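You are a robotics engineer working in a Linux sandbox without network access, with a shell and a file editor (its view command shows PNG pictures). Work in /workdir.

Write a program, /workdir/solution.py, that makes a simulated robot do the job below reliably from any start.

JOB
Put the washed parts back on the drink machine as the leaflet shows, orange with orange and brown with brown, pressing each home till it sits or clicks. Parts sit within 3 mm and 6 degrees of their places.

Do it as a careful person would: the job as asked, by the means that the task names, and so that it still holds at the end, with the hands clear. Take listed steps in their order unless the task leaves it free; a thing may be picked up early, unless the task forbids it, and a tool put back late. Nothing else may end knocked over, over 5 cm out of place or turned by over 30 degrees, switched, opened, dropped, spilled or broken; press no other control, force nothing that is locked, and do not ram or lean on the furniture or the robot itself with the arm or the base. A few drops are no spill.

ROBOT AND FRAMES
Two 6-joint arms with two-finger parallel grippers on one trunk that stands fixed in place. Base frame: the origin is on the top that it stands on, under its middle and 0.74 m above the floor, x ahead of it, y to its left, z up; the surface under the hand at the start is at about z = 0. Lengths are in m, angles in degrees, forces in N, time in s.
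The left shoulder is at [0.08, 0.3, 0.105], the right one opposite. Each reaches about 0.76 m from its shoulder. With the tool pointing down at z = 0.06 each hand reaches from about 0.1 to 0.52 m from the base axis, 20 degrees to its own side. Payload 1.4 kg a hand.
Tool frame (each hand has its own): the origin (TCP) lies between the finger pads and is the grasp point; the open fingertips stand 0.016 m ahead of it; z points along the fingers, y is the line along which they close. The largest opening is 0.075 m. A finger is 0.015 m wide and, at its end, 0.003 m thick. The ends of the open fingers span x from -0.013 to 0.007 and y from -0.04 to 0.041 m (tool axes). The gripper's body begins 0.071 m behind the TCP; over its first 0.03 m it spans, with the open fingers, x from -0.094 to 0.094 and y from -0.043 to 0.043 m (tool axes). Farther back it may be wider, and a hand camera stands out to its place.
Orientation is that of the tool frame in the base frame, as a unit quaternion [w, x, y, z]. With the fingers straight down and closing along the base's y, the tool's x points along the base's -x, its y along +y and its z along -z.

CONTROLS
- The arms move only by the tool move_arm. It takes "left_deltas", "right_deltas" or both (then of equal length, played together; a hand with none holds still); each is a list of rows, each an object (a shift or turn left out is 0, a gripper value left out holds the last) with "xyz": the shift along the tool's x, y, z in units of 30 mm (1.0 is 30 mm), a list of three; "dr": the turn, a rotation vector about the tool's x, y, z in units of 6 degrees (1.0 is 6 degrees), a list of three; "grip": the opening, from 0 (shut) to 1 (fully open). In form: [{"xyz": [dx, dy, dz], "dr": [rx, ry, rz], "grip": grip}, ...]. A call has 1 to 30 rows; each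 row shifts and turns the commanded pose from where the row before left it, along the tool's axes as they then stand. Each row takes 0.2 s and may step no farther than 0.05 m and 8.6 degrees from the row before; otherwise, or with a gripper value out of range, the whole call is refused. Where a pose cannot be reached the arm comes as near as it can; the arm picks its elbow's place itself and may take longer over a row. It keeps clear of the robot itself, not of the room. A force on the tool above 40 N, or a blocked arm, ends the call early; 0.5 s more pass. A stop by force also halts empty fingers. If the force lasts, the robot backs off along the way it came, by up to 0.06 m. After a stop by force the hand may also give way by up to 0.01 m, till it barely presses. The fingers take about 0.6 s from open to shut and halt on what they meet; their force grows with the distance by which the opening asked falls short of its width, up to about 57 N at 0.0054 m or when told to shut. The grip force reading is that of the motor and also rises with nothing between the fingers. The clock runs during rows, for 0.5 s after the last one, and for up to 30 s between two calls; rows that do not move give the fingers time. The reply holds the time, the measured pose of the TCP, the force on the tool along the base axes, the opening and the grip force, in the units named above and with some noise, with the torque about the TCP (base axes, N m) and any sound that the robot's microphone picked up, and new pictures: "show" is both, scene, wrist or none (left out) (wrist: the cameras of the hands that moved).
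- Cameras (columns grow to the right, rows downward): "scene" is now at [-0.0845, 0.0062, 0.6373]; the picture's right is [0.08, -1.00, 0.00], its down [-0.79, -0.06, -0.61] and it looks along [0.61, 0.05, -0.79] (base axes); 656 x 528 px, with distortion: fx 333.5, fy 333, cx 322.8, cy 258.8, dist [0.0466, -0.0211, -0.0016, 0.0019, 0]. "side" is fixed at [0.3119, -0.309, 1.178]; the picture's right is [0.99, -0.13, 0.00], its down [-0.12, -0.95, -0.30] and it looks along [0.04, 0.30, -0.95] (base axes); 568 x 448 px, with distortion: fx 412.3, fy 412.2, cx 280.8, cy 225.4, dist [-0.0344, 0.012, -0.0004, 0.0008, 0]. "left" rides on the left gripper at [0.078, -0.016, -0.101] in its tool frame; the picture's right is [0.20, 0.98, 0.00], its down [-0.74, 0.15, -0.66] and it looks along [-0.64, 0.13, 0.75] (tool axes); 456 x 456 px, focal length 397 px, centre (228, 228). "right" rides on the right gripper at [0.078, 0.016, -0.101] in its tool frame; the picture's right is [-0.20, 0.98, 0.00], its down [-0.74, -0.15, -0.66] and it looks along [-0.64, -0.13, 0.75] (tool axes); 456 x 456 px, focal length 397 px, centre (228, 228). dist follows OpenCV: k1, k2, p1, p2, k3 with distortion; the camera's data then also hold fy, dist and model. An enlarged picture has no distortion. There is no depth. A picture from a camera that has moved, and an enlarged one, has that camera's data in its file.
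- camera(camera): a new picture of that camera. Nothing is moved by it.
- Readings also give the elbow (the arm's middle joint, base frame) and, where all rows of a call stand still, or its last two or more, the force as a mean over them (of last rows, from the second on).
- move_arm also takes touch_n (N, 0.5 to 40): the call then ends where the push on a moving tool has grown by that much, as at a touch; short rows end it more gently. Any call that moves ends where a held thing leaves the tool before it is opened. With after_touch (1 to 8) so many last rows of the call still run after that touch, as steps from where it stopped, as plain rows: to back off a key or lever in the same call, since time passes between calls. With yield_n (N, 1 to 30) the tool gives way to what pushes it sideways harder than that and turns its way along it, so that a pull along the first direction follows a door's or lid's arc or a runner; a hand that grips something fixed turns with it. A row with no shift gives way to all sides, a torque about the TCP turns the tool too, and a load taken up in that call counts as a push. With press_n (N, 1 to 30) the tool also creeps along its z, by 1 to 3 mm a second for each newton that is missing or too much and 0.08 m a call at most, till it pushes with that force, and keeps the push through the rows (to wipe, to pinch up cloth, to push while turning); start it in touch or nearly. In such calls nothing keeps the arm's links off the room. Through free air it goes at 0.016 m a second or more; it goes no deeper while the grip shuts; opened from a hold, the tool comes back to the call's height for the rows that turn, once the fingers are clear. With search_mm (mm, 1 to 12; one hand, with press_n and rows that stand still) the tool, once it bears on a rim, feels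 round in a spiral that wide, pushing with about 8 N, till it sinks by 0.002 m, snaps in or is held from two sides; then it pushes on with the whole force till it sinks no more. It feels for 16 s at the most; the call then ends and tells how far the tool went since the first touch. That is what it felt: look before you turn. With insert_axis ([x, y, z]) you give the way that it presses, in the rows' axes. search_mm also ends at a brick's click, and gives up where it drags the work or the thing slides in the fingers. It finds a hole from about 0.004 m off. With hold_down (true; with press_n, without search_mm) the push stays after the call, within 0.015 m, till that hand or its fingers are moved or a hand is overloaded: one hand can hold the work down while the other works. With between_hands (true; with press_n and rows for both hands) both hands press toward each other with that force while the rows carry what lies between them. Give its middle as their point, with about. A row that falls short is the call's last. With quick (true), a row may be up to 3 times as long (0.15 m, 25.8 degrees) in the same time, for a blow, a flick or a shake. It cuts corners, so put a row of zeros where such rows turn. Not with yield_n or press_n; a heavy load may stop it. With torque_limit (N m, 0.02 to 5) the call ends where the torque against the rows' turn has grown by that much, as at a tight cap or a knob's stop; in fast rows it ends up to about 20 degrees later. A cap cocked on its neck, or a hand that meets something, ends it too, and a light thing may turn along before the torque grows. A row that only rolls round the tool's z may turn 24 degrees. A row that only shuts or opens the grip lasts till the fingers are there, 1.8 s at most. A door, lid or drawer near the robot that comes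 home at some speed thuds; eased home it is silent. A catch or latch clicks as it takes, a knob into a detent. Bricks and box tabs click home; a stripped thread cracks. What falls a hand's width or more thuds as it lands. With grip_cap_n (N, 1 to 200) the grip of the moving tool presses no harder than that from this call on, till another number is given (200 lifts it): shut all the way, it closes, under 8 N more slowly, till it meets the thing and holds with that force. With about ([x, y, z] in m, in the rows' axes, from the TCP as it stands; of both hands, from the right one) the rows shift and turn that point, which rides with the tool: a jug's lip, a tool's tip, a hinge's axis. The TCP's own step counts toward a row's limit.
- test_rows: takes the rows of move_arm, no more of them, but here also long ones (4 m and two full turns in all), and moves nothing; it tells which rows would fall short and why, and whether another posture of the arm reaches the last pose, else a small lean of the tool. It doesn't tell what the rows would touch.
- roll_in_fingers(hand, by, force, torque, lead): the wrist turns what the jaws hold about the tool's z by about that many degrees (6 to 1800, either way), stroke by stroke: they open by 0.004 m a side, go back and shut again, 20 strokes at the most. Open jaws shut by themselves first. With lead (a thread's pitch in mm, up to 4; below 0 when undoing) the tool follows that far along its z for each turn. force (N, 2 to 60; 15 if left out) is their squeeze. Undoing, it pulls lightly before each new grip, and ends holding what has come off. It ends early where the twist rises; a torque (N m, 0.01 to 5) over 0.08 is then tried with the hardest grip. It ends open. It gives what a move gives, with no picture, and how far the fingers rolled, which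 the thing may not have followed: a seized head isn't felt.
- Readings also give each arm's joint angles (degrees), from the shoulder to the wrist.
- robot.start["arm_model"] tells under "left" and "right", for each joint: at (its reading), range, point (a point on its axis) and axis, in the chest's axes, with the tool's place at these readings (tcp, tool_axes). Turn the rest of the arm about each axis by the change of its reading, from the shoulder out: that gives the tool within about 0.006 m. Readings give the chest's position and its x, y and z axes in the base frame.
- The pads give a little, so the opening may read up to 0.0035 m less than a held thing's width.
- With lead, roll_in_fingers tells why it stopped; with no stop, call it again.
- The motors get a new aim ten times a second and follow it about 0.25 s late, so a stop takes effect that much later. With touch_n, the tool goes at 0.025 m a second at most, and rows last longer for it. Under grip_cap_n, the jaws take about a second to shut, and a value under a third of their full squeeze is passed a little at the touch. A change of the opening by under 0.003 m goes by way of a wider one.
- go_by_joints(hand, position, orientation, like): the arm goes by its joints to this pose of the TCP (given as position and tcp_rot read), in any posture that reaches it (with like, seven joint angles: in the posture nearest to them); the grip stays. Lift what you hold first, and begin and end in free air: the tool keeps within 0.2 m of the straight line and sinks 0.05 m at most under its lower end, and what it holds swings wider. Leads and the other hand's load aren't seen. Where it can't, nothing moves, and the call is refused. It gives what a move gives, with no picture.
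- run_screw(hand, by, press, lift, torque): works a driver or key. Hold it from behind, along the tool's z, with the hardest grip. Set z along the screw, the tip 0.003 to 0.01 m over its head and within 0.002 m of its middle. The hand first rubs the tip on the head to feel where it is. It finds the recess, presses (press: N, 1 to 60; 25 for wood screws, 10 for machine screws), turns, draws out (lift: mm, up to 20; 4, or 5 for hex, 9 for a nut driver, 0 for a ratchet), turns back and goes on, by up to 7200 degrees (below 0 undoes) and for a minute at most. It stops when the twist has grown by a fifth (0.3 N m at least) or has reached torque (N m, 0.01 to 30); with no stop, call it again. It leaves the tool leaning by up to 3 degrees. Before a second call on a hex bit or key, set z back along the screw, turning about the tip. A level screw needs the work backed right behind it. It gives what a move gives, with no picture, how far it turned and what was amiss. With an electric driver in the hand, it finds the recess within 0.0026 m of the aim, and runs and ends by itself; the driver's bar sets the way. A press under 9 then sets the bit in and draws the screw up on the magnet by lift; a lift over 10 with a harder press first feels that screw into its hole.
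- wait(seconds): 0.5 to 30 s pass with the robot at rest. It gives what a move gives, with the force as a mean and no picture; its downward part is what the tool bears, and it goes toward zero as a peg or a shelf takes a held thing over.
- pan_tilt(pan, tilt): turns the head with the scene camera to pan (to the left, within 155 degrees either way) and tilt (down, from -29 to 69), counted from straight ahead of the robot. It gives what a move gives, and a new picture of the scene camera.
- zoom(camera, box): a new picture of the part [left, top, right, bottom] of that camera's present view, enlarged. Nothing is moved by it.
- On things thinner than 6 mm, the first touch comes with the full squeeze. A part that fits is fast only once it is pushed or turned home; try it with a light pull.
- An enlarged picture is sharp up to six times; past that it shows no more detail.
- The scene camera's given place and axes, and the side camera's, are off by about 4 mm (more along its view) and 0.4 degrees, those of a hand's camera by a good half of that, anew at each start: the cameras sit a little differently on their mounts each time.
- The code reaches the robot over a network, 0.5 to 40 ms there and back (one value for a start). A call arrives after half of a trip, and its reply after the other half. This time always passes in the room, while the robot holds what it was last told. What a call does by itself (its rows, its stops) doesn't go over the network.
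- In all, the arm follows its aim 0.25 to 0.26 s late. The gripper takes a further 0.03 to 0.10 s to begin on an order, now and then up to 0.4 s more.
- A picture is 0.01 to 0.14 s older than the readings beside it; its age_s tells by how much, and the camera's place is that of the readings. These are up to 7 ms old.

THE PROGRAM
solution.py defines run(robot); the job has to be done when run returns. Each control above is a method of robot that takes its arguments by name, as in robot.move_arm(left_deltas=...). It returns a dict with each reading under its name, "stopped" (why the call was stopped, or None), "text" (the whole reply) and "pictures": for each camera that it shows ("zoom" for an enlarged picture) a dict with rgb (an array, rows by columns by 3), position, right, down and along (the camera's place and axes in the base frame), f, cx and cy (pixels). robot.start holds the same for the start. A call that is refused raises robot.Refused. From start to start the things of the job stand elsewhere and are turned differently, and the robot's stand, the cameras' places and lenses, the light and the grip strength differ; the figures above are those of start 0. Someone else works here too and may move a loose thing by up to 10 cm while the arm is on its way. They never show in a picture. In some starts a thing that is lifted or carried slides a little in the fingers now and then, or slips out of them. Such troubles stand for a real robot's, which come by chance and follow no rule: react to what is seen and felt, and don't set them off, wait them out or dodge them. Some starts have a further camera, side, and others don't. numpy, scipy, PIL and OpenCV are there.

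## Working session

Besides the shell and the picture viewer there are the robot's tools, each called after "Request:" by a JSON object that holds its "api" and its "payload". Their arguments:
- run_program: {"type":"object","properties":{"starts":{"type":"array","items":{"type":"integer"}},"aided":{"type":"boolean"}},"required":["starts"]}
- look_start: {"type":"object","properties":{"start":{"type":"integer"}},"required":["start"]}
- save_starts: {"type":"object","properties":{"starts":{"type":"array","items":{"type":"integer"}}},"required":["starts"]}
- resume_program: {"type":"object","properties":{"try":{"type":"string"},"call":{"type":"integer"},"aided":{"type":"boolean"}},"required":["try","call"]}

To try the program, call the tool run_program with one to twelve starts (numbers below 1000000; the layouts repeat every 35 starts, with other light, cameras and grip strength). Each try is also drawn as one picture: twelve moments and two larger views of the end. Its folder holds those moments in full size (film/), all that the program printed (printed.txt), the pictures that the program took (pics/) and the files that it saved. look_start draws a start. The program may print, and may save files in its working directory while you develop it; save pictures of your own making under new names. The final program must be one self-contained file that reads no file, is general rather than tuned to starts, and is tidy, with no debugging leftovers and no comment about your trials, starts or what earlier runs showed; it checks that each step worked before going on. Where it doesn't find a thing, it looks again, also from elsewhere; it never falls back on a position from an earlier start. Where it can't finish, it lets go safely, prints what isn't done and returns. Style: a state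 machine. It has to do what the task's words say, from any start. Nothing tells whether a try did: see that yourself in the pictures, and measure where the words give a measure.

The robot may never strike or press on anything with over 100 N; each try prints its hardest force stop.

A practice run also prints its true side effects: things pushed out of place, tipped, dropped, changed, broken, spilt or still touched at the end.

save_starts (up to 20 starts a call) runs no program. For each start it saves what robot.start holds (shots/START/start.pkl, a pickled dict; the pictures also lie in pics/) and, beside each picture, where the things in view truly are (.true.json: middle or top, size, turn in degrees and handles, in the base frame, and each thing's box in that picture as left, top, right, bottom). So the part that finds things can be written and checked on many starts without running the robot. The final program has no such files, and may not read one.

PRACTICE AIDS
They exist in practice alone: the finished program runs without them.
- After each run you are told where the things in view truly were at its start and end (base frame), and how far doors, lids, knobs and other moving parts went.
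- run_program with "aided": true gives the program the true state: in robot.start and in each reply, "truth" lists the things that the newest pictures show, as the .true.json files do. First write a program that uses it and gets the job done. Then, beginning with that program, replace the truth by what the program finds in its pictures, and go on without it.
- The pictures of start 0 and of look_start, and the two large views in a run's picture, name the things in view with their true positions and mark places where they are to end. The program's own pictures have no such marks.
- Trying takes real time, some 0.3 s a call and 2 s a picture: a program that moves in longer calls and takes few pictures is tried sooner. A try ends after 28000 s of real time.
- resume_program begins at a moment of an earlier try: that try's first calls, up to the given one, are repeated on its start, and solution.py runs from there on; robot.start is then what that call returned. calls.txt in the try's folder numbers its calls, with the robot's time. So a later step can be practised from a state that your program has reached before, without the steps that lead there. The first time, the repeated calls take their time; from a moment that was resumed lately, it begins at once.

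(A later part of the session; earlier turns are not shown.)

```bash
cd /workdir && cat src/35_parts.py src/85_grasps.py
```

```text
# --------------------------------------------------------------------------
# The parts: where each lies, where it belongs, and how it is held
# --------------------------------------------------------------------------

PAD = shift(-3, 0, 7)
TIPS = np.array([(6, 0, 16), (-8, 0, 16), (-31, 0, -13)]) * MM
WIDEST = 75.0
DOWN, AHEAD = np.array([0.0, 0.0, -1.0]), np.array([1.0, 0.0, 0.0])


def holds(xs, lows, pitches, ys=(0,), yaws=(0,), rolls=(0,)):
    """Poses of the hand on a part: the pads at x and y, the fingertips as low as given, the hand leaning."""
    result = []
    for x, y, low, yaw, pitch, roll in product(xs, ys, lows, yaws, pitches, rolls):
        hand = hand_at(0, 0, 0, yaw, pitch)
        hand[:3, 3] = np.array([x, y, low]) * MM - [*carry(hand, PAD[:3, 3])[:2], carry(hand, TIPS)[:, 2].min()]
        result.append(spin(x=roll) @ hand)
    return np.array(result)


def all_round(axis, *points):
    """Poses of the hand from every side, closing along an axis on one of some points, deep in the pads or at the tips."""
    across = {"x": spin(z=90), "y": np.eye(4), "z": spin(x=90)}[axis]
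    return np.array([shift(*point) @ across @ spin(y=pitch) @ spin(z=roll) @ shift(2, 0, -depth)
                     for point, pitch, roll, depth in product(points, range(0, 360, 15), (0, 180), (7, 11, 14.7))])


def corners(xs, y):
    return [(x, s * y, 0) for x in xs for s in SIDES]


@dataclass
class Gate:
    """Where a part meets an opening on its way home."""
    place: np.ndarray           # the part's pose there, from its home
    leads: list                 # the points of it (mm) that have to find the opening
    cant: tuple = None          # by how much one near corner dips, sideways and lengthwise, to go in first
    force: float = 0            # that it takes to get in, where a touch is not enough
    wiggle: float = 0           # the force with which it is rocked about on the rim after a miss
    depth: float = 6            # how far (mm) it is taken in before the next look

    def stations(self, way, side):
        """The part's poses from the opening on; a canted one slides into a corner before it is levelled."""
        deep = self.depth * way
        if not self.cant:
            return [self.place, shift(*deep) @ self.place]
        corner = min(self.leads, key=lambda lead: lead[0] - side * lead[1])
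        canted = self.place @ tilt(corner, -side * self.cant[0], -self.cant[1])
        inward = 3.5 * np.array([1, -side, 0])
        return [shift(*inward) @ canted, shift(*deep + inward) @ canted,
                shift(*deep - 1.4 * inward) @ canted, shift(*deep - 1.2 * inward) @ self.place]


@dataclass
class Kind:
    """What is known of a sort of part (mm, degrees, N)."""
    name: str
    shape: callable
    stand: tuple                # its usual place on the left mat; the right one is a mirror image
    home: tuple                 # its place on the machine, likewise, and its turn there
    width: float                # between the fingers
    grips: np.ndarray           # poses of the hand with which it can be put in
    gates: list
    tumbles: list               # the turns (about x and y) in which it can come to lie when it falls
    pinches: list               # further widths and poses of the hand, to turn it over with
    sides: tuple = SIDES        # the mats that have one
    seat: str = None            # the part that it goes on, if not the machine itself
    turns: int = 1              # in how many turns about the upright it looks the same
    spare: float = 16           # how much wider than it the fingers open
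    weight: float = 0.3
    forces: tuple = (15, 22)    # that press it home, tried one after the other
    clicks: bool = False
    level: bool = False         # whether it goes in from the front, not from above
    rest: np.ndarray = None     # its pose, from its home, where it is let go
    shoves: np.ndarray = None   # poses of the hand that push it on from there, shut or holding its end
    nudges: tuple = ()          # how far its end is moved sideways and up to clear a sill, try by try
    slack: tuple = (8, 6, 6, 8, 8, 4)   # how far it can be from its home once it is in
    play: tuple = (0,)          # how it can lean where it stands
    stands: bool = True         # whether it stands safely on the table by itself

    def __post_init__(self):
        self.way = AHEAD if self.level else DOWN
        self.rest = np.eye(4) if self.rest is None else self.rest
        self.alike = np.array([spin(z=360 * i / self.turns) for i in range(self.turns)])
        self.stances = np.array([spin(x=angle) @ turned for angle in self.play for turned in self.alike])

    def opening(self, width):
        return min(width + self.spare, WIDEST)

    def stations(self, side, gate=0):
        return self.gates[gate].stations(self.way, side)

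    def before(self, distance, side, gate=0):
        """Its pose so far before a gate, in the hand on a side."""
        return shift(*-distance * self.way) @ self.stations(side, gate)[0]


ROUND = 24
UPRIGHT, OVER = (0, 0), (0, 180)
NOSE_UP = tilt((-43.8, 0, 0), y=-10)
KINDS = [
    Kind("pan", pan_shape, (140.5, -9.5, 8), (-11.2, 0, 8, 0), 2.4,
         holds([-46.3], [4.5], range(0, 41, 10), range(-60, 61, 20), (90, -90)),
         [Gate(shift(-107, 0, 5) @ spin(y=-1.5), corners([47.5], 95), depth=9)],
         [OVER], [(2.4, all_round("y", (0, 93.8, 14)))],
         sides=(LEFT,), turns=2, spare=14, forces=(1, 4, 7), level=True, rest=shift(-45),
         shoves=holds([-57], [3], (40, 45, 50), (-20, 0, 20), range(-45, 46, 15), (-15, 0, 15))),
    Kind("grille", grille_shape, (140, 22, 8), (-11.2, 0, 18.2, 0), 2.8, holds((-33, -20, 0, 20), [7], range(0, 51, 5)),
         [Gate(shift(z=7.2) @ NOSE_UP, corners([-43.8], 91), (4, 0))], [(169, 0)],
         [(2.8, all_round("y", (0, 0, 14))), (3, all_round("z", (0, 86, 1.5), (38, 60, 1.5), (-38, 60, 1.5)))],
         sides=(RIGHT,), seat="pan", turns=2, spare=12, forces=(2, 4), rest=shift(-4) @ NOSE_UP),
    Kind("nozzle", nozzle_shape, (-140, 57, 9), (0, 50, 104.2, 0), 26.6, holds([0], [22.5], range(0, 56, 5)),
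         [Gate(shift(z=20.6), [(0, 0, 0)])], [OVER, (0, 70)], [(26.6, all_round("y", (0, 0, 26), (0, 0, 21)))],
         turns=ROUND, forces=(20, 28), clicks=True, stands=False),
    Kind("funnel", funnel_shape, (-140, -10, 9), (0, 50, 129, 0), 53.8, holds([0], [22], range(0, 46, 5)),
         [Gate(shift(z=7), [(0, 0, 0)])], [OVER, (0, 48), (0, 90)], [(53.8, all_round("y", (0, 0, 30), (0, 0, 24)))],
         seat="nozzle", turns=ROUND, forces=(22, 28), stands=False),
    Kind("trap", trap_shape, (-135, -93, 8), (0, 50, 160.5, 0), 53.8, holds([0], [6], range(0, 46, 5)),
         [Gate(shift(z=5), corners(both(16), 16))], [OVER, (0, 90)], [(53.8, all_round("y", (0, 0, 9.8), (0, 0, 6)))],
         seat="funnel", turns=ROUND, forces=(8, 15, 22)),
    Kind("canister", canister_shape, (0, 0, 8), (86.3, 50, 172.2, 0), 56, holds([10], (45, 58), range(10, 61, 5)),
         [Gate(shift(z=6.3), corners((-40, 70), 28))], [(90, 0), (-90, 0), OVER, (0, 90)],
         [(56, all_round("y", (10, 0, 25), (10, 0, 55), (-20, 0, 40))),
          (2.9, all_round("x", (68.1, 0, 72), (-38.7, 0, 72))), (36.5, all_round("z", (-64, 0, 27)))],
         spare=19, weight=2, clicks=True),
    Kind("auger", auger_shape, (0, -73, 23), (77, 50, 195.5, 0), 14.8,
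         holds([-64], [-5], range(10, 51, 5), rolls=range(-45, 46, 15)), [Gate(shift(-137), [(75, 0, 0)], depth=9)],
         [], [(14.8, all_round("y", (-64, 0, 0))), (13.4, all_round("y", (-10, 0, 0), (40, 0, 0)))],
         seat="canister", spare=14, forces=(1, 3), level=True, rest=shift(-18), slack=(10, 0.5, 0.5, 0.1, 0.3, 0.3),
         shoves=holds([-74], [-8], (40, 50, 60), rolls=range(-30, 31, 15)), play=(0, -15, 15, -30, 30),
         nudges=((0, 1.3), (0, 2), (-0.9, 1.4), (0.9, 1.4), (0, 0.6), (-1.6, 2), (1.6, 2), (0, 2.8))),
    Kind("chute", chute_shape, (-138, 130, 8), (16.4, 50, 178.9, 0), 40.8, holds((-15, -7), (14, 26), range(-25, 61, 5)),
         [Gate(shift(-1.2, 0, 38.3), corners([-5], 19), wiggle=3), Gate(shift(z=9.4), [(14.8, 0, 29)])],
         [OVER, (90, 0), (-90, 0), (0, -90), (0, 70)],
         [(40.8, all_round("y", (-7, 0, 22))), (49.6, all_round("x", (0, 0, 39))),
          (42.9, all_round("z", (-23, 0, 21.5), (-7, 19, 21.5), (-7, -19, 21.5)))],
         seat="canister", forces=(4, 7, 10, 14), clicks=True),
    Kind("lid", lid_shape, (5, 97, 8), (101, 50, 247.2, 0), 13, holds((-14, 0), (10, 13), range(0, 56, 5)),
         [Gate(shift(z=5), corners(both(50.8), 23.9), force=5, wiggle=2.5)], [OVER, (151, 0)],
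         [(13, all_round("y", (0, 0, 15))), (57.4, all_round("y", (44, 0, 6.5))), (8, all_round("z", (42, 0, 4), (38, 17, 4)))],
         seat="canister", turns=2, clicks=True),
    Kind("panel", panel_shape, (25, -113, 8), (-37.6, 0, 125.4, -90), 5,
         holds((-85, -75, 30, 60, 85), [40], range(0, 61, 10)), [Gate(shift(z=34.6), corners([-100, 100], 0), depth=8.7)],
         [(90, 0), (-90, 0)], [(54.8, all_round("z", (-30, 0, 27.4), (0, 0, 27.4), (30, 0, 27.4)))],
         sides=(RIGHT,), spare=10, weight=0.6, forces=(4, 8), play=(0, -6, 6), stands=False),
]


class Part(Body):
    def __init__(self, kind, side, mat):
        mirror = np.array([1, side, 1])
        super().__init__(kind.name, kind.shape(side), shift(*kind.stand * mirror), mat)
        self.kind, self.side, self.usual = kind, side, Frame(self.local, mat)
        self.doubt = lying(2, 3)
        self.origin = None      # where it last lay
        self.taken = None       # its pose in the hand, as last made sure of
        self.clear = 1.0        # how well it was then seen
        self.placed = False     # whether it has been let go on the machine
        self.pressed = False    # whether it has been pressed home
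        self.clicks = kind.clicks
        self.missed = []        # the poses at which it could not be picked up
        self.home = shift(*kind.home[:3] * mirror) @ spin(z=kind.home[3])
        self.title = f"{NAMES[side]} {kind.name}" if len(kind.sides) > 1 else kind.name
        self.size = np.linalg.norm(self.shape.high - self.shape.low) / MM
        self.turn_step = min(300 / self.size, 5)

    def resting(self, tumble):
        """Its pose when it lies in some way on a level, with its middle over the origin."""
        rest = spin(*tumble)
        return pose(None, [*-carry(rest, self.shape.middle)[:2], -carry(rest, self.shape.points)[:, 2].min()]) @ rest

    def rests(self):
        """All the ways in which it can lie, some way apart."""
        return [spin(z=yaw) @ self.resting(tumble) for tumble in (UPRIGHT, *self.kind.tumbles)
                for yaw in range(0, 360 // self.kind.turns if tumble in (UPRIGHT, OVER) else 360, 30)]

    def lay(self, rest):
        """Take it to lie on a level as in some pose, but where it is and turned as it is about the upright."""
        rest = spin(z=heading(self.world @ inverse(rest))) @ rest
        self.put(pose(None, (self.middle - carry(rest, self.shape.middle)) * [1, 1, 0]) @ rest)
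        self.doubt = lying(2, 2) if lean(rest) < 1 else spread(3, 3, 3, 3, 3, 3)

    def slide(self):
        """Take it to have slid to where it is seen in the hand, as far as the flat pads allow."""
        slip = difference(PAD, self.local @ inverse(self.taken) @ PAD) * [1, 0, 1, 0, 1, 0]
        self.taken = PAD @ motion(slip) @ inverse(PAD) @ self.taken

    def is_near(self, place):
        """Whether it lies much as at some pose."""
        moves = carry_each(place @ self.kind.alike, self.shape.bounds) - carry(self.world, self.shape.bounds)
        return np.linalg.norm(moves, axis=-1).max(-1).min() < 14 * MM

    def goes_on(self, other):
        return self.kind.seat == other.name and (self.side == other.side or len(other.kind.sides) == 1)

    def face_home(self):
        """Of the poses in which it looks the same, take the one nearest to that at its home."""
        self.local = max(self.local @ self.kind.alike, key=lambda local: np.trace(local[:3, :3].T @ self.home[:3, :3]))

    def astray(self):
        """How far it is from its home, in mm and in degrees."""
        between = inverse(self.home) @ self.local
        angle = lean(between) if self.kind.turns == ROUND else np.linalg.norm(turn_vector(between[:3, :3])) / DEG
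        return np.linalg.norm(carry(between, self.shape.middle) - self.shape.middle) / MM, angle


# --------------------------------------------------------------------------
# Choosing a hand and a grip for a part, and a spot where it can change grips
# --------------------------------------------------------------------------

@dataclass
class Grasp:
    strain: float
    arm: Arm
    grip: np.ndarray            # the hand's pose in the part's frame
    width: float                # of the part, between the fingers
    turn: np.ndarray = None     # how that frame is turned as the part is gripped
    spot: np.ndarray = None     # where it is taken first, if it cannot go straight home
    handed: bool = False        # whether the other hand takes it over there


def easiest(grasps, count=None):
    return sorted((grasp for grasp in grasps if np.isfinite(grasp.strain)), key=lambda grasp: grasp.strain)[:count]


class Planner:
    """Plans for one part; after setbacks its choices vary."""

    def __init__(self, bench, part, setbacks=0):
        self.bench, self.part, self.kind = bench, part, part.kind
        self.bodies = bench.standing(part)
        self.random, self.whim = np.random.default_rng(setbacks), min(0.2 * max(setbacks - 1, 0), 0.6)

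    def room(self, arm, width, others=()):
        return Room(arm, [*self.bodies, *others], self.kind.opening(width))

    def lifting(self, room, hands):
        """The strain of gripping the part and lifting it."""
        return room.strain(hands) + room.strain(shift(z=15) @ hands)

    def placing(self, arm, grips, give=0):
        """The strain of putting the part in."""
        home, room = self.bench.machine.world @ self.part.home, self.room(arm, self.kind.width)
        stations = (self.kind.before(15, arm.side), self.kind.rest)
        return sum(room.strain(home @ station @ grips, give) for station in stations)

    def lever(self, grips):
        return np.linalg.norm((grips @ PAD)[:, :2, 3] - self.part.shape.middle[:2], axis=1) * self.kind.weight * 15

    def picks(self, arm, width, grips):
        """For each of some grips, the easiest way to take hold of the part with it."""
        other = self.bench.arms[-arm.side]
        turned, others = (self.kind.alike, other.bodies) if other.held else (self.kind.stances, ())
        room = self.room(arm, width, others)
        strains = self.lifting(room, self.part.world @ turned[:, None] @ grips) + (turned[:, 2, 2:3] < 0.999)
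        strains = (strains + self.lever(grips)) * np.exp(self.whim * self.random.normal(size=len(grips)))
        return [Grasp(strains[i, j], arm, grips[j], width, turned[i]) for j, i in enumerate(strains.argmin(0))]

    def puts(self, arm):
        """For each of the part's grips, the easiest way to put it in."""
        grips = self.kind.grips
        strains = self.placing(arm, self.kind.alike[:, None] @ grips).min(0) + (arm.side != self.part.side)
        return [Grasp(strain, arm, grip, self.kind.width) for strain, grip in zip(strains, grips)]

    def pinches(self, arm):
        """Ways to take hold of the part that serve only to turn it."""
        for width, grips in self.kind.pinches:
            spheres = place_beads(grips, self.room(arm, width).hand)
            grips = grips[clearance(spheres, [Body("part", self.part.shape)]) > MM]
            yield from (replace(pick, strain=pick.strain + 2) for pick in self.picks(arm, width, grips))

    def grasp(self):
        """The easiest way to take the part home, straight if that is possible."""
        arms = [arm for arm in self.bench.arms.values() if arm.held is None]
        picks = [pick for arm in arms for pick in self.picks(arm, self.kind.width, self.kind.grips)]
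        puts = [put for arm in arms for put in self.puts(arm)]
        best = easiest((replace(pick, strain=pick.strain + put.strain) for pick, put in zip(picks, puts)), 1)
        if not best or best[0].strain > 8:
            best = easiest(best + self.by_way_of([UPRIGHT], easiest(picks, 8), self.endings(), not self.kind.stands), 1)
        if not best or best[0].strain > 25:
            best = easiest(best + self.turned_over(picks + [pinch for arm in arms for pinch in self.pinches(arm)]), 1)
        return best[0] if best else None

    def regrasp(self, arm):
        """The way to another grip on a part that lies badly in the hand."""
        best = self.turned_over([Grasp(0, arm, inverse(self.part.local), arm.span)])
        if not best:
            raise Trouble("it lies badly in the hand")
        return best[0]

    def turned_over(self, picks):
        """A grasp that lays the part down better, or hands it over, or at least brings it out into the open."""
        picks, endings = easiest(picks), self.endings()
        picks = picks[::len(picks) // 60 + 1]
        tumbles = [UPRIGHT] * self.kind.stands + self.kind.tumbles
        return (self.by_way_of(tumbles, picks, endings, False) or self.by_way_of(None, picks, endings, True)
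                or self.by_way_of([tumble for tumble in tumbles if tumble != OVER], picks, picks, False))

    def endings(self):
        """The easiest ways to put the part in, with either hand and from either of its ends."""
        levers, ends = self.lever(self.kind.grips), self.kind.stances[::max(self.kind.turns // 2, 1)]
        return easiest((replace(put, strain=put.strain + lever, grip=turned @ put.grip) for arm in self.bench.arms.values()
                        for put, lever in zip(self.puts(arm), levers) for turned in ends), 40)

    def spots(self, tumbles, count=8000):
        """Free poses before the machine and the mats, lying on the table or else in the air, and how tight each is."""
        spots = turns(2, self.random.uniform(-np.pi, np.pi, count))
        if tumbles:
            spots[:, :2, 3] = self.random.uniform((40, -360), (240, 360), (count, 2)) * MM
            spots = spots @ np.resize([self.part.resting(tumble) for tumble in tumbles], (count, 4, 4))
        else:
            spots[:, :3, :3] = Rotation.from_quat(self.random.normal(size=(count, 4))).as_matrix()
            spots[:, :3, 3] = self.random.uniform((120, -150, 100), (260, 150, 260), (count, 3)) * MM
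        beside = [body for body in self.bodies if not tumbles or body is not self.bench.table]
        gaps = clearance(place_beads(spots, outline_beads(self.part.shape, 24)), beside) / MM
        return spots[gaps > 12], 20 / (gaps[gaps > 12] - 5)

    def ease(self, grasp, spots):
        """A quick measure of how well a grasp reaches spots, clear of the joints' ends and of the table."""
        hands, chain, bulk = spots @ grasp.grip, grasp.arm.chain, self.room(grasp.arm, grasp.width).bulk
        lowest = (hands[:, 2, :3] @ bulk[:, :3].T + hands[:, 2, 3:] - bulk[:, 3]).min(1)
        return np.minimum(chain.leeway(chain.joints(hands)), 2 * lowest / MM)

    def by_way_of(self, tumbles, picks, puts, handed):
        """The easiest of some grasps that brings the part to a spot where one of some others gets it, or none."""
        if not picks or not puts:
            return []
        spots, tight = self.spots(tumbles)
        eases = np.array([[np.max([self.ease(g, spots) for g in grasps if g.arm is arm] + [-tight], 0)
                           for arm in self.bench.arms.values()] for grasps in (picks, puts)])
        ease = np.minimum(eases[0], eases[1, ::-1] if handed else eases[1].max(0)).max(0)
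        likely = np.argsort(tight + 12 / np.maximum(ease, 0.1))[:200]
        spots, tight = spots[likely], tight[likely]
        first, second = (np.array([g.strain + self.lifting(self.room(g.arm, g.width), spots @ g.grip) for g in grasps])
                         for grasps in (picks, puts))
        total = first[:, None] + second + tight + 2
        if handed:
            total[np.equal.outer([g.arm.side for g in picks], [g.arm.side for g in puts])] = np.inf
        for i, j, k in zip(*np.unravel_index(np.argsort(total.ravel())[:600], total.shape)):
            if not handed or (np.isfinite(total[i, j, k]) and self.apart(picks[i], puts[j], spots[k])):
                return easiest([replace(picks[i], strain=total[i, j, k], spot=spots[k], handed=handed)])
        return []

    def apart(self, giver, taker, spot):
        """Whether a hand can come to take the part that the other holds."""
        ghost = giver.arm.ghost(giver.arm.chain.joints(spot @ giver.grip), self.kind.opening(giver.width))
        hands = spot @ taker.grip @ np.array([np.eye(4), shift(z=-35)])
        return (self.room(taker.arm, taker.width, ghost).gaps(taker.arm.chain.joints(hands)) > 5 * MM).all()
```

```bash
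cd /workdir && cat src/60_arm.py src/70_planning.py
```

```text
# --------------------------------------------------------------------------
# An arm: where it truly is, and how to bring it to a pose despite its friction
# --------------------------------------------------------------------------

FRICTION = np.array([0.65, 0.6, 0.8, 0.9, 1.0, 0.7]) * DEG
STIFFNESS = np.array([80.0, 80.0, 80.0, 10.0, 10.0, 10.0])
ROCKING = np.repeat([sign * np.array(way) for way in ((1, 0), (0.8, 0.8), (0.8, -0.8), (0, 1)) for sign in (1, -1)], 2, 0)


class Trouble(Exception):
    """A step did not work."""


class Offsets:
    """How far the true joint angles lie from the readings: a Gaussian process fed by the hand's pictures."""

    MEMORY = 80
    FLAWS = np.sqrt([np.diag(spread(*[mm] * 3, *[degrees] * 3))
                     for mm, degrees in [(5.5, 0.55), *[(1, 0.3)] * 5, (2, 0.2)]])

    def __init__(self, chain):
        self.chain = chain
        self.places, self.values, self.noises = np.zeros((0, 6)), np.zeros((0, 6)), np.zeros((0, 6, 6))
        self.solve()

    def causes(self, q):
        """The offsets that come of a typical flaw in each link, each joint's zero and each joint's play."""
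        frames = self.chain.links(q)
        screws = self.chain.screws(frames)
        links = [np.broadcast_to(self.chain.base, frames[0].shape), *frames[:5], frames[6]]
        flaws = np.concatenate([adjoint(link) * size for link, size in zip(links, self.FLAWS)], -1)
        weight = carry_each(frames[5], np.array([[0, 0, 0.07]]))[..., 0, :, None]
        sinking = -(screws[..., :3, :] + np.cross(screws[..., 3:, :], weight, axis=-2))[..., 2:, :]
        zeros = np.broadcast_to(np.eye(6) * DEG, screws.shape)
        return np.concatenate([np.linalg.solve(screws, flaws), 1.2 * zeros, np.tanh(sinking / 0.008) * zeros], -1)

    def kernel(self, q, ages):
        """What is left beyond those causes is alike for postures that are near in place and time."""
        far = ((q[..., None, :] - self.places) ** 2).sum(-1) / DEG ** 2 / 2
        apart = abs(ages - np.arange(len(self.places), 0, -1))
        return (0.05 * np.exp(-far / 50 ** 2) + 0.015 * np.exp(-far / 12 ** 2 - apart / 5)) * DEG ** 2

    def learn(self, q, value, noise):
        self.places, self.values, self.noises = (
            np.concatenate([old, [new]])[-self.MEMORY:]
            for old, new in ((self.places, q), (self.values, value), (self.noises, noise)))
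        self.solve()

    def solve(self):
        causes = self.causes(self.places)
        self.known = causes.reshape(-1, causes.shape[-1])
        among = self.kernel(self.places, np.arange(len(self.places), 0, -1)[:, None])
        among = self.known @ self.known.T + np.kron(among, np.eye(6)) + block_diag(np.zeros((0, 0)), *self.noises)
        self.inverse = np.linalg.inv(among)
        self.weights = self.inverse @ self.values.ravel()

    def at(self, q):
        offsets = self.causes(q) @ (self.weights @ self.known) + self.kernel(q, 1) @ self.weights.reshape(-1, 6)
        return np.clip(offsets, -12 * DEG, 12 * DEG)

    def doubt(self, q):
        causes = self.causes(q)
        tie = causes @ self.known.T + np.kron(self.kernel(q, 0), np.eye(6))
        return causes @ causes.T + 0.065 * DEG ** 2 * np.eye(6) - tie @ self.inverse @ tie.T


class Arm:
    def __init__(self, robot, side):
        self.robot, self.side, self.name = robot, side, NAMES[side]
        self.chain = Chain(robot.start, self.name, side)
        self.offsets = Offsets(self.chain)
        self.hand = Body("hand", None)
        self.eye = Frame(None, self.hand)
        self.fingers = [Body("finger", finger_shape(s), parent=self.hand) for s in SIDES]
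        self.limbs = {link: Body("arm", Shape(post(45, spheres[[0, -1], 2] / MM + [-40, 40], (spheres[-1, 0] / MM, 0, 0))))
                      for link, spheres in LINK_BEADS.items()}
        self.held, self.span, self.shut = None, 0.0, False
        self.view, self.trim = None, np.zeros(6)
        self.clicked = self.popped = False      # whether a latch was heard to take, or to let go
        self.note(robot.start)
        self.command, self.adrift = self.chain.tool(self.read), True
        self.eye.local = inverse(self.command) @ camera_pose(robot.start["pictures"][self.name])
        self.hand.shape = hand_shape(self.eye.local)

    @property
    def bodies(self):
        return [self.hand, *self.fingers, *self.limbs.values()]

    def ghost(self, q, opening):
        """The arm's bodies as they would stand at other angles."""
        frames = self.chain.links(q)
        return [Body("hand", self.hand.shape, frames[-1]),
                *(Body("finger", finger.shape, frames[-1] @ shift(y=s * opening / 2)) for s, finger in zip(SIDES, self.fingers)),
                *(Body("arm", limb.shape, frames[link]) for link, limb in self.limbs.items())]

    def note(self, reply):
        """Take in new readings; the position is read more finely than the angles."""
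        self.reply = reply
        q = np.array(reply[self.name + "_joint angles"])[JOINTS] * DEG
        rest = carry(inverse(self.chain.tool(q)), reply[self.name + "_position"])
        self.read = q + np.linalg.pinv(self.chain.jacobian(q)[:3]) @ rest
        self.width = reply[self.name + "_width"] / MM
        for s, finger in zip(SIDES, self.fingers):
            finger.local = shift(y=s * self.width / 2)
        self.reckon()

    def reckon(self):
        self.q = self.read + self.offsets.at(self.read)
        frames = self.chain.links(self.q)
        self.hand.local = frames[-1]
        for link, limb in self.limbs.items():
            limb.local = frames[link]

    def doubt(self):
        jacobian = self.chain.jacobian(self.q)
        return jacobian @ self.offsets.doubt(self.read) @ jacobian.T

    def learn(self, covariance):
        """The hand has been put where a picture shows it."""
        back = np.linalg.inv(self.chain.jacobian(self.q))
        noise = back @ (3 * covariance + spread(0.15, 0.15, 0.15, 0.05, 0.05, 0.05)) @ back.T
        self.offsets.learn(self.read, self.chain.joints(self.hand.local) - self.read, noise)
        self.reckon()

    def reading(self, q):
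        """What the joints read when they truly stand at q."""
        return q - self.offsets.at(q - self.offsets.at(q))

    def line(self, goal, start=None):
        """True joint angles along the straight way of the hand to a pose."""
        start = self.hand.world if start is None else start
        return self.chain.joints(np.array([blend(start, goal, share) for share in np.linspace(0, 1, 9)]))

    def paced(self, path, pace):
        """Readings a row apart along a path of true angles, each led by the friction that it meets.

        The pace is in mm a row: a number, or a function of the angles on the way."""
        if np.isnan(path).any():
            raise Trouble("the pose is out of reach")
        fine = np.vstack([np.linspace(a, b, int(abs(b - a).max() / DEG) + 2)[1:] for a, b in zip(path, path[1:])])
        pace, fine = pace(fine) if callable(pace) else pace, self.reading(np.vstack([path[:1], fine]))
        tools = self.chain.tool(fine)
        steps = np.array([difference(a, b) for a, b in zip(tools, tools[1:])])
        cost = np.maximum(np.linalg.norm(steps[:, :3], axis=1) / MM, np.linalg.norm(steps[:, 3:], axis=1) / DEG * 5)
        spent = np.r_[0, np.cumsum(cost / pace + 1e-9)]
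        marks = np.linspace(0, spent[-1], int(spent[-1]) + 2)
        rows = np.array([np.interp(marks, spent, joint) for joint in fine.T]).T
        ahead = rows[np.minimum(np.arange(1, len(rows)) + 1, len(rows) - 1)] - rows[np.maximum(np.arange(len(rows) - 1) - 2, 0)]
        return list(rows[1:] + FRICTION * np.tanh(ahead / (0.2 * DEG)))

    def send(self, readings, opening=None):
        """Command a row for each set of readings."""
        if self.adrift:
            self.anchor()
        rows, commands, readings = [], [self.command], np.array(readings)
        if self.held is not None:
            weight, middle = -self.held.kind.weight * DOWN, carry(self.held.local, self.held.shape.middle)
            readings = readings + [self.yielding(q, weight, middle) for q in readings]
        for tool in self.chain.tool(np.clip(readings, *self.chain.limits + [[1.5 * DEG], [-1.5 * DEG]])):
            step = difference(commands[-1], tool)
            count = int(max(np.linalg.norm(step[:3]) / (48 * MM), np.linalg.norm(step[3:]) / (8.4 * DEG))) + 1
            for left in range(count, 0, -1):
                step = difference(commands[-1], tool) / left
                commands.append(commands[-1] @ motion(step))
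                rows.append({"xyz": (step[:3] / (30 * MM)).tolist(), "dr": (step[3:] / (6 * DEG)).tolist()})
        if opening is not None:
            rows[0]["grip"], self.shut = opening / WIDEST, opening == 0
        for first in range(0, len(rows), 30):
            self.command = commands[min(first + 30, len(rows))]
            self.call(rows[first:first + 30])

    def call(self, rows):
        reply = self.robot.move_arm(**{self.name + "_deltas": rows})
        self.note(reply)
        for sound in re.findall("snap|click|pop", str(reply.get("heard"))):
            self.clicked, self.popped = sound != "pop", sound == "pop"
        if reply["stopped"] or "out of reach" in reply["text"]:
            self.command = self.chain.tool(self.read)
            raise Trouble(reply["stopped"] or "the pose is out of reach")
        if self.held is not None and not self.holding():
            raise Trouble("it slipped out of the fingers")

    def holding(self):
        """Whether the fingers stand as wide as what they are meant to hold."""
        return self.width > 0.6 and abs(self.width - self.span) < 4

    def anchor(self):
        """Rows add to a command that a stop leaves uncertain; a move by joints, where granted, sets it outright."""
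        tool = self.chain.tool(self.read)
        x, y, z, w = Rotation.from_matrix(tool[:3, :3]).as_quat().tolist()
        with suppress(self.robot.Refused):
            self.note(self.robot.go_by_joints(hand=self.name, position=tool[:3, 3].tolist(), orientation=[w, x, y, z],
                                              like=self.reply[self.name + "_joint angles"]))
            self.command, self.adrift = tool, False

    def travel(self, path, pace, opening=None):
        self.trim = self.trim * np.exp(-np.linalg.norm(path[-1] - self.q) / 0.5)
        rows = self.paced(path, pace)
        self.send(np.array([*rows, rows[-1], rows[-1], self.reading(path[-1])]) + self.trim, opening)
        if opening is not None and abs(self.width - opening) > 4:
            raise Trouble("the fingers have met something")

    def glide(self, goal, pace=12):
        self.travel(self.line(goal), pace)

    def approach(self, goal, way, points, within=0.8):
        """Come to a pose along a way, over and over, till points of the hand lie on their lines within so many mm."""
        q, back = self.reading(self.chain.joints(np.array([goal, pose(None, -6 * MM * way) @ goal])))
        side = np.where(q >= back, 1, -1)
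        lead, back = 1.2 * FRICTION * side, back - 0.4 * DEG * side
        for gain in (0.9, 0.7, 0.5, 0.5):
            self.send(np.array([*[back - lead] * 3, (back + q) / 2 + lead, *[q + lead] * 3, q]) + self.trim)
            self.trim = np.clip(self.trim + gain * (q - self.read), -1.5 * DEG, 1.5 * DEG)
            miss = (carry(self.hand.world, points) - carry(goal, points)) / MM
            if np.linalg.norm(np.cross(miss, way), axis=1).max() < within and abs(miss @ way).max() < 3 * within:
                return

    def descend(self, above, goal):
        """Come to a pose by way of another; tells how far (mm) from it the fingertips end."""
        def miss():
            return np.linalg.norm(carry(self.hand.world, TIPS[0]) - carry(goal, TIPS[0])) / MM

        self.travel(np.vstack([self.line(above), self.line(goal, above)]), 12)
        if miss() > 3.5:
            self.approach(goal, unit((goal - above)[:3, 3]), TIPS[:2], 1.2)
            self.trim = np.zeros(6)
        return miss()

    def yielding(self, q, force, point):
        """How far the command has to lead the joints for a force (N, world axes) at a point of the hand."""
        force = self.chain.tool(q)[:3, :3].T @ force
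        return self.chain.jacobian(q).T @ np.r_[force, np.cross(point, force)] / STIFFNESS

    def feel(self, goals, pace=3):
        """Go slowly through some poses that lie just past a touch."""
        rows = []
        for start, goal in zip([self.hand.world, *goals], goals):
            rows += self.paced(self.line(goal, start), pace)
            rows += rows[-1:]
        self.send(np.array(rows) + self.trim)

    def short_of(self, goal, way):
        return (goal - self.hand.world)[:3, 3] @ way / MM

    def push(self, goal, way, point, force, pace=4, wiggle=0):
        """Go straight to a pose, bear on it with a force along a way, perhaps rocking across it, and ease off."""
        start, length = self.hand.world, self.short_of(goal, way)
        for stage in (blend(start, goal, gone / length) for gone in np.arange(14, length - 20, 28)):
            self.feel([stage], pace)
            if self.short_of(stage, way) > 8:
                raise Trouble("it has caught on something")
        path = self.line(goal)
        rows, q = self.paced(path, pace), self.reading(path[-1])
        across = wiggle * ROCKING @ [np.cross(way, [0, 1, 0]), [0, 1, 0]] if wiggle else []
        forces = [*np.outer((0.2, 0.4, 0.6, 0.8, 1), force * way), *(force * way + lead for lead in across),
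                  *np.outer((force, force, force / 2, min(force / 4, 4)), way)]
        self.send(np.array([*rows, *(q + self.yielding(q, lead, point) for lead in forces)]) + self.trim)
        self.send([self.read] * 2)

    def coax(self, goal, way, nudges):
        """Slide what the fingers hold on to the depth of a pose, moving it a little aside wherever it catches."""
        end = shift(*self.short_of(goal, way) * way) @ self.hand.world
        for y, z in nudges:
            self.approach(shift(*[0, y, z] - 14 * way) @ end, way, TIPS[:1], 0.5)
            for depth, lag in ((-6, 2.5), (0, 5.5)):
                stage = shift(*[0, y, z] + depth * way) @ end
                self.feel([stage])
                if self.short_of(stage, way) > lag:
                    break
            else:
                return

    def grip(self, opening):
        self.shut |= opening == 0
        self.call([{"grip": opening / WIDEST}, {}])
        self.shut = opening == 0

    def picture(self):
        self.view = View(self.robot.camera(camera=self.name)["pictures"][self.name], self.eye)
        return self.view


# --------------------------------------------------------------------------
# Planning: postures and ways that keep clear of things
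# --------------------------------------------------------------------------

LEVERS = np.array([0.4, 0.4, 0.35, 0.25, 0.2, 0.12])
MARGINS = ((24, 0.15), (18, 0.1), (13, 0.05), (9, 0.02), (7, 0.0))


def outline_beads(shape, count=60):
    """Points that outline a shape, as spheres of no size."""
    points = np.vstack([shape.points, *(piece.core() for piece in shape.turned)])
    chosen, far = [], np.full(len(points), FAR)
    for _ in range(count):
        chosen.append(points[far.argmax()])
        far = np.minimum(far, np.linalg.norm(points - chosen[-1], axis=1))
    return np.c_[chosen, np.zeros(count)]


class Room:
    """The gaps between an arm, with its fingers so far open and perhaps a load, and some bodies."""

    def __init__(self, arm, bodies, opening, load=None):
        self.arm, self.bodies = arm, bodies
        self.hand = hand_beads(arm.eye.local, opening * MM)
        self.bulk = self.hand[self.hand[:, 3] > 10 * MM]
        if load is not None:
            spheres = place_beads(load.local, outline_beads(load.shape))
            self.hand, self.bulk = np.vstack([self.hand, spheres]), np.vstack([self.bulk, spheres])

    def leeway(self, q):
        """Degrees left before the arm refuses a posture, for a joint's sake or the camera's, at the shoulder."""
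        read = q - self.arm.offsets.at(q)
        frames = self.arm.chain.links(read)
        apart = np.linalg.norm((frames[-1] @ self.arm.eye.local - frames[1])[..., :3, 3], axis=-1) / MM
        return np.fmin(self.arm.chain.leeway(read), (apart - 80) / 2.5)

    def gaps(self, q):
        frames = self.arm.chain.links(q)
        spheres = [place_beads(frames[-1], self.hand)] + [place_beads(frames[i], LINK_BEADS[i]) for i in (2, 3)]
        own = carry_each(np.linalg.inv(frames[1]) @ frames[-1], self.bulk[:, :3])
        own[..., 2] -= np.clip(own[..., 2], 0, UPPER_ARM * MM)
        own = (np.linalg.norm(own, axis=-1) - self.bulk[:, 3] - 45 * MM).min(-1)
        return np.minimum(clearance(np.concatenate(spheres, -2), self.bodies), own)

    def strain(self, poses, give=0):
        """How near each pose of the hand comes to a joint's end or to touching; infinite where it gets there."""
        q = self.arm.chain.joints(poses)
        leeway, strain = self.leeway(q) + give / 3, np.full(q.shape[:-1], np.inf)
        able = leeway > 2
        if able.any():
            gaps = self.gaps(q[able]) / MM + give
            strain[able] = np.where(gaps > 1, 6 / (leeway[able] - 1) + 4 / np.maximum(gaps - 0.5, 0.5), np.inf)
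        return strain

    def pace(self, q):
        """How fast (mm a row) to pass some postures: slowly where it is tight, as the soft arm cuts corners."""
        return np.interp(-maximum_filter(-self.gaps(q), 9) / MM, (14, 32), (12, 30))

    def route(self, goal):
        """A path of joint angles to a posture, clear by a margin that shrinks toward tight ends."""
        if self.leeway(goal) < -1:
            raise Trouble("the pose is out of reach")
        chain, ends = self.arm.chain, np.array([self.arm.q, goal])
        slack, leeway = self.gaps(ends) - 1.5 * MM, min(self.leeway(ends).min() - 1, 4)

        def fits(q):
            near = np.linalg.norm((q[:, None] - ends) * LEVERS, axis=-1)
            wanted = np.minimum((slack + growth * near).min(1), margin * MM)
            return (self.gaps(q) > wanted) & (self.leeway(q) > leeway)

        def passable(a, b):
            return fits(np.linspace(a, b, int(np.linalg.norm((a - b) * LEVERS) / (9 * MM)) + 3)[1:-1]).all()

        random, nodes = np.random.default_rng(0), np.zeros((0, 6))
        exits = [shift(*np.multiply(way, far)) @ tool for tool in chain.tool(ends) for far in (20, 45, 80, 130, 190)
                 for way in ((0, 0, 1), (-0.5, 0, 0.9), (-1, 0, 0.2), (0, 0.7, 0.7), (0, -0.7, 0.7))]
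        for margin, growth in MARGINS:
            if passable(*ends):
                return ends
            fresh = chain.joints(np.vstack([exits, scattered(chain, ends, 700, random)]))
            fresh = fresh[self.leeway(fresh) > leeway]
            nodes = np.vstack([ends, np.unique(np.vstack([nodes[2:], fresh[fits(fresh)][:220]]), axis=0)])
            path = shortest(nodes, passable)
            if path is not None:
                return path
        raise Trouble("no free way was found")


def way_out(arm, hand, width, bodies):
    """Joint angles along a straight way from a pose of the hand to where its fingers are free to open and shut."""
    steps = np.array(list(product((0, 15, 30, 45, 60), (0, 20, 40, 65), (0, 20), (0, 8))))
    lines = np.array([arm.line(shift(-back, 0, up) @ hand @ shift(z=-out) @ spin(y=-pitch), hand)
                      for up, out, back, pitch in steps])
    now, wide, *narrow = (Room(arm, bodies, opening) for opening in (width, WIDEST, 50, 25, 0))
    able = now.leeway(lines).min(1) > min(now.leeway(lines[0, 0]) - 0.5, 2)
    if not able.any():
        raise Trouble("the pose is out of reach")
    lines, steps = lines[able], steps[able]
    along = now.gaps(lines[:, [1, 2, 4, 6]]).min(1) / MM
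    clear = np.min([wide.gaps(lines[:, -1]) + 5 * MM, *(room.gaps(lines[:, -1]) for room in narrow)], 0) / MM
    merit = 4 * np.minimum(along, 4) + np.minimum(clear, 16) - np.linalg.norm(steps * [1, 1.3, 1.3, 2], axis=1) / 15
    return lines[merit.argmax()]


def scattered(chain, ends, count, random):
    """Poses of the hand between two postures, moved some way and mostly up."""
    share = np.clip(random.uniform(-0.3, 1.3, (count, 1)), 0, 1)
    reach = random.uniform(0.015, 0.15, (count, 1))
    steps = (random.normal(size=(count, 6)) * [0.7, 0.7, 0.7, 1.5, 2, 2] + [-0.3, 0, 0.7, 0, -1, 0]) * reach
    tools = chain.tool(ends[0] + share * (ends[1] - ends[0]))
    tools[:, :3, :3] = Rotation.from_rotvec(steps[:, 3:]).as_matrix() @ tools[:, :3, :3]
    tools[:, :3, 3] += steps[:, :3]
    return tools


def shortest(nodes, passable):
    """A way from the first posture to the second by short steps between the others, with corners cut; or None."""
    lengths = np.linalg.norm((nodes[:, None] - nodes) * LEVERS, axis=-1)
    near = lengths.argsort(1).argsort(1) <= np.where(np.arange(len(nodes)) < 2, 25, 10)[:, None]
    lengths, free = np.where(near | near.T, lengths + 5 * lengths ** 2, 0), set()
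    for _ in range(200):
        before = dijkstra(lengths, True, 1, return_predecessors=True)[1]
        if before[0] < 0:
            return None
        way = [0]
        while way[-1] != 1:
            way.append(before[way[-1]])
        for i, j in set(zip(way, way[1:])) - free:
            if passable(nodes[i], nodes[j]):
                free.add((i, j))
            else:
                lengths[i, j] = lengths[j, i] = 0
        if free >= set(zip(way, way[1:])):
            path, kept = nodes[way], [0]
            while kept[-1] < len(path) - 1:
                later = range(len(path) - 1, kept[-1] + 1, -1)
                kept.append(next((i for i in later if passable(path[kept[-1]], path[i])), kept[-1] + 1))
            return path[kept]
    return None
```

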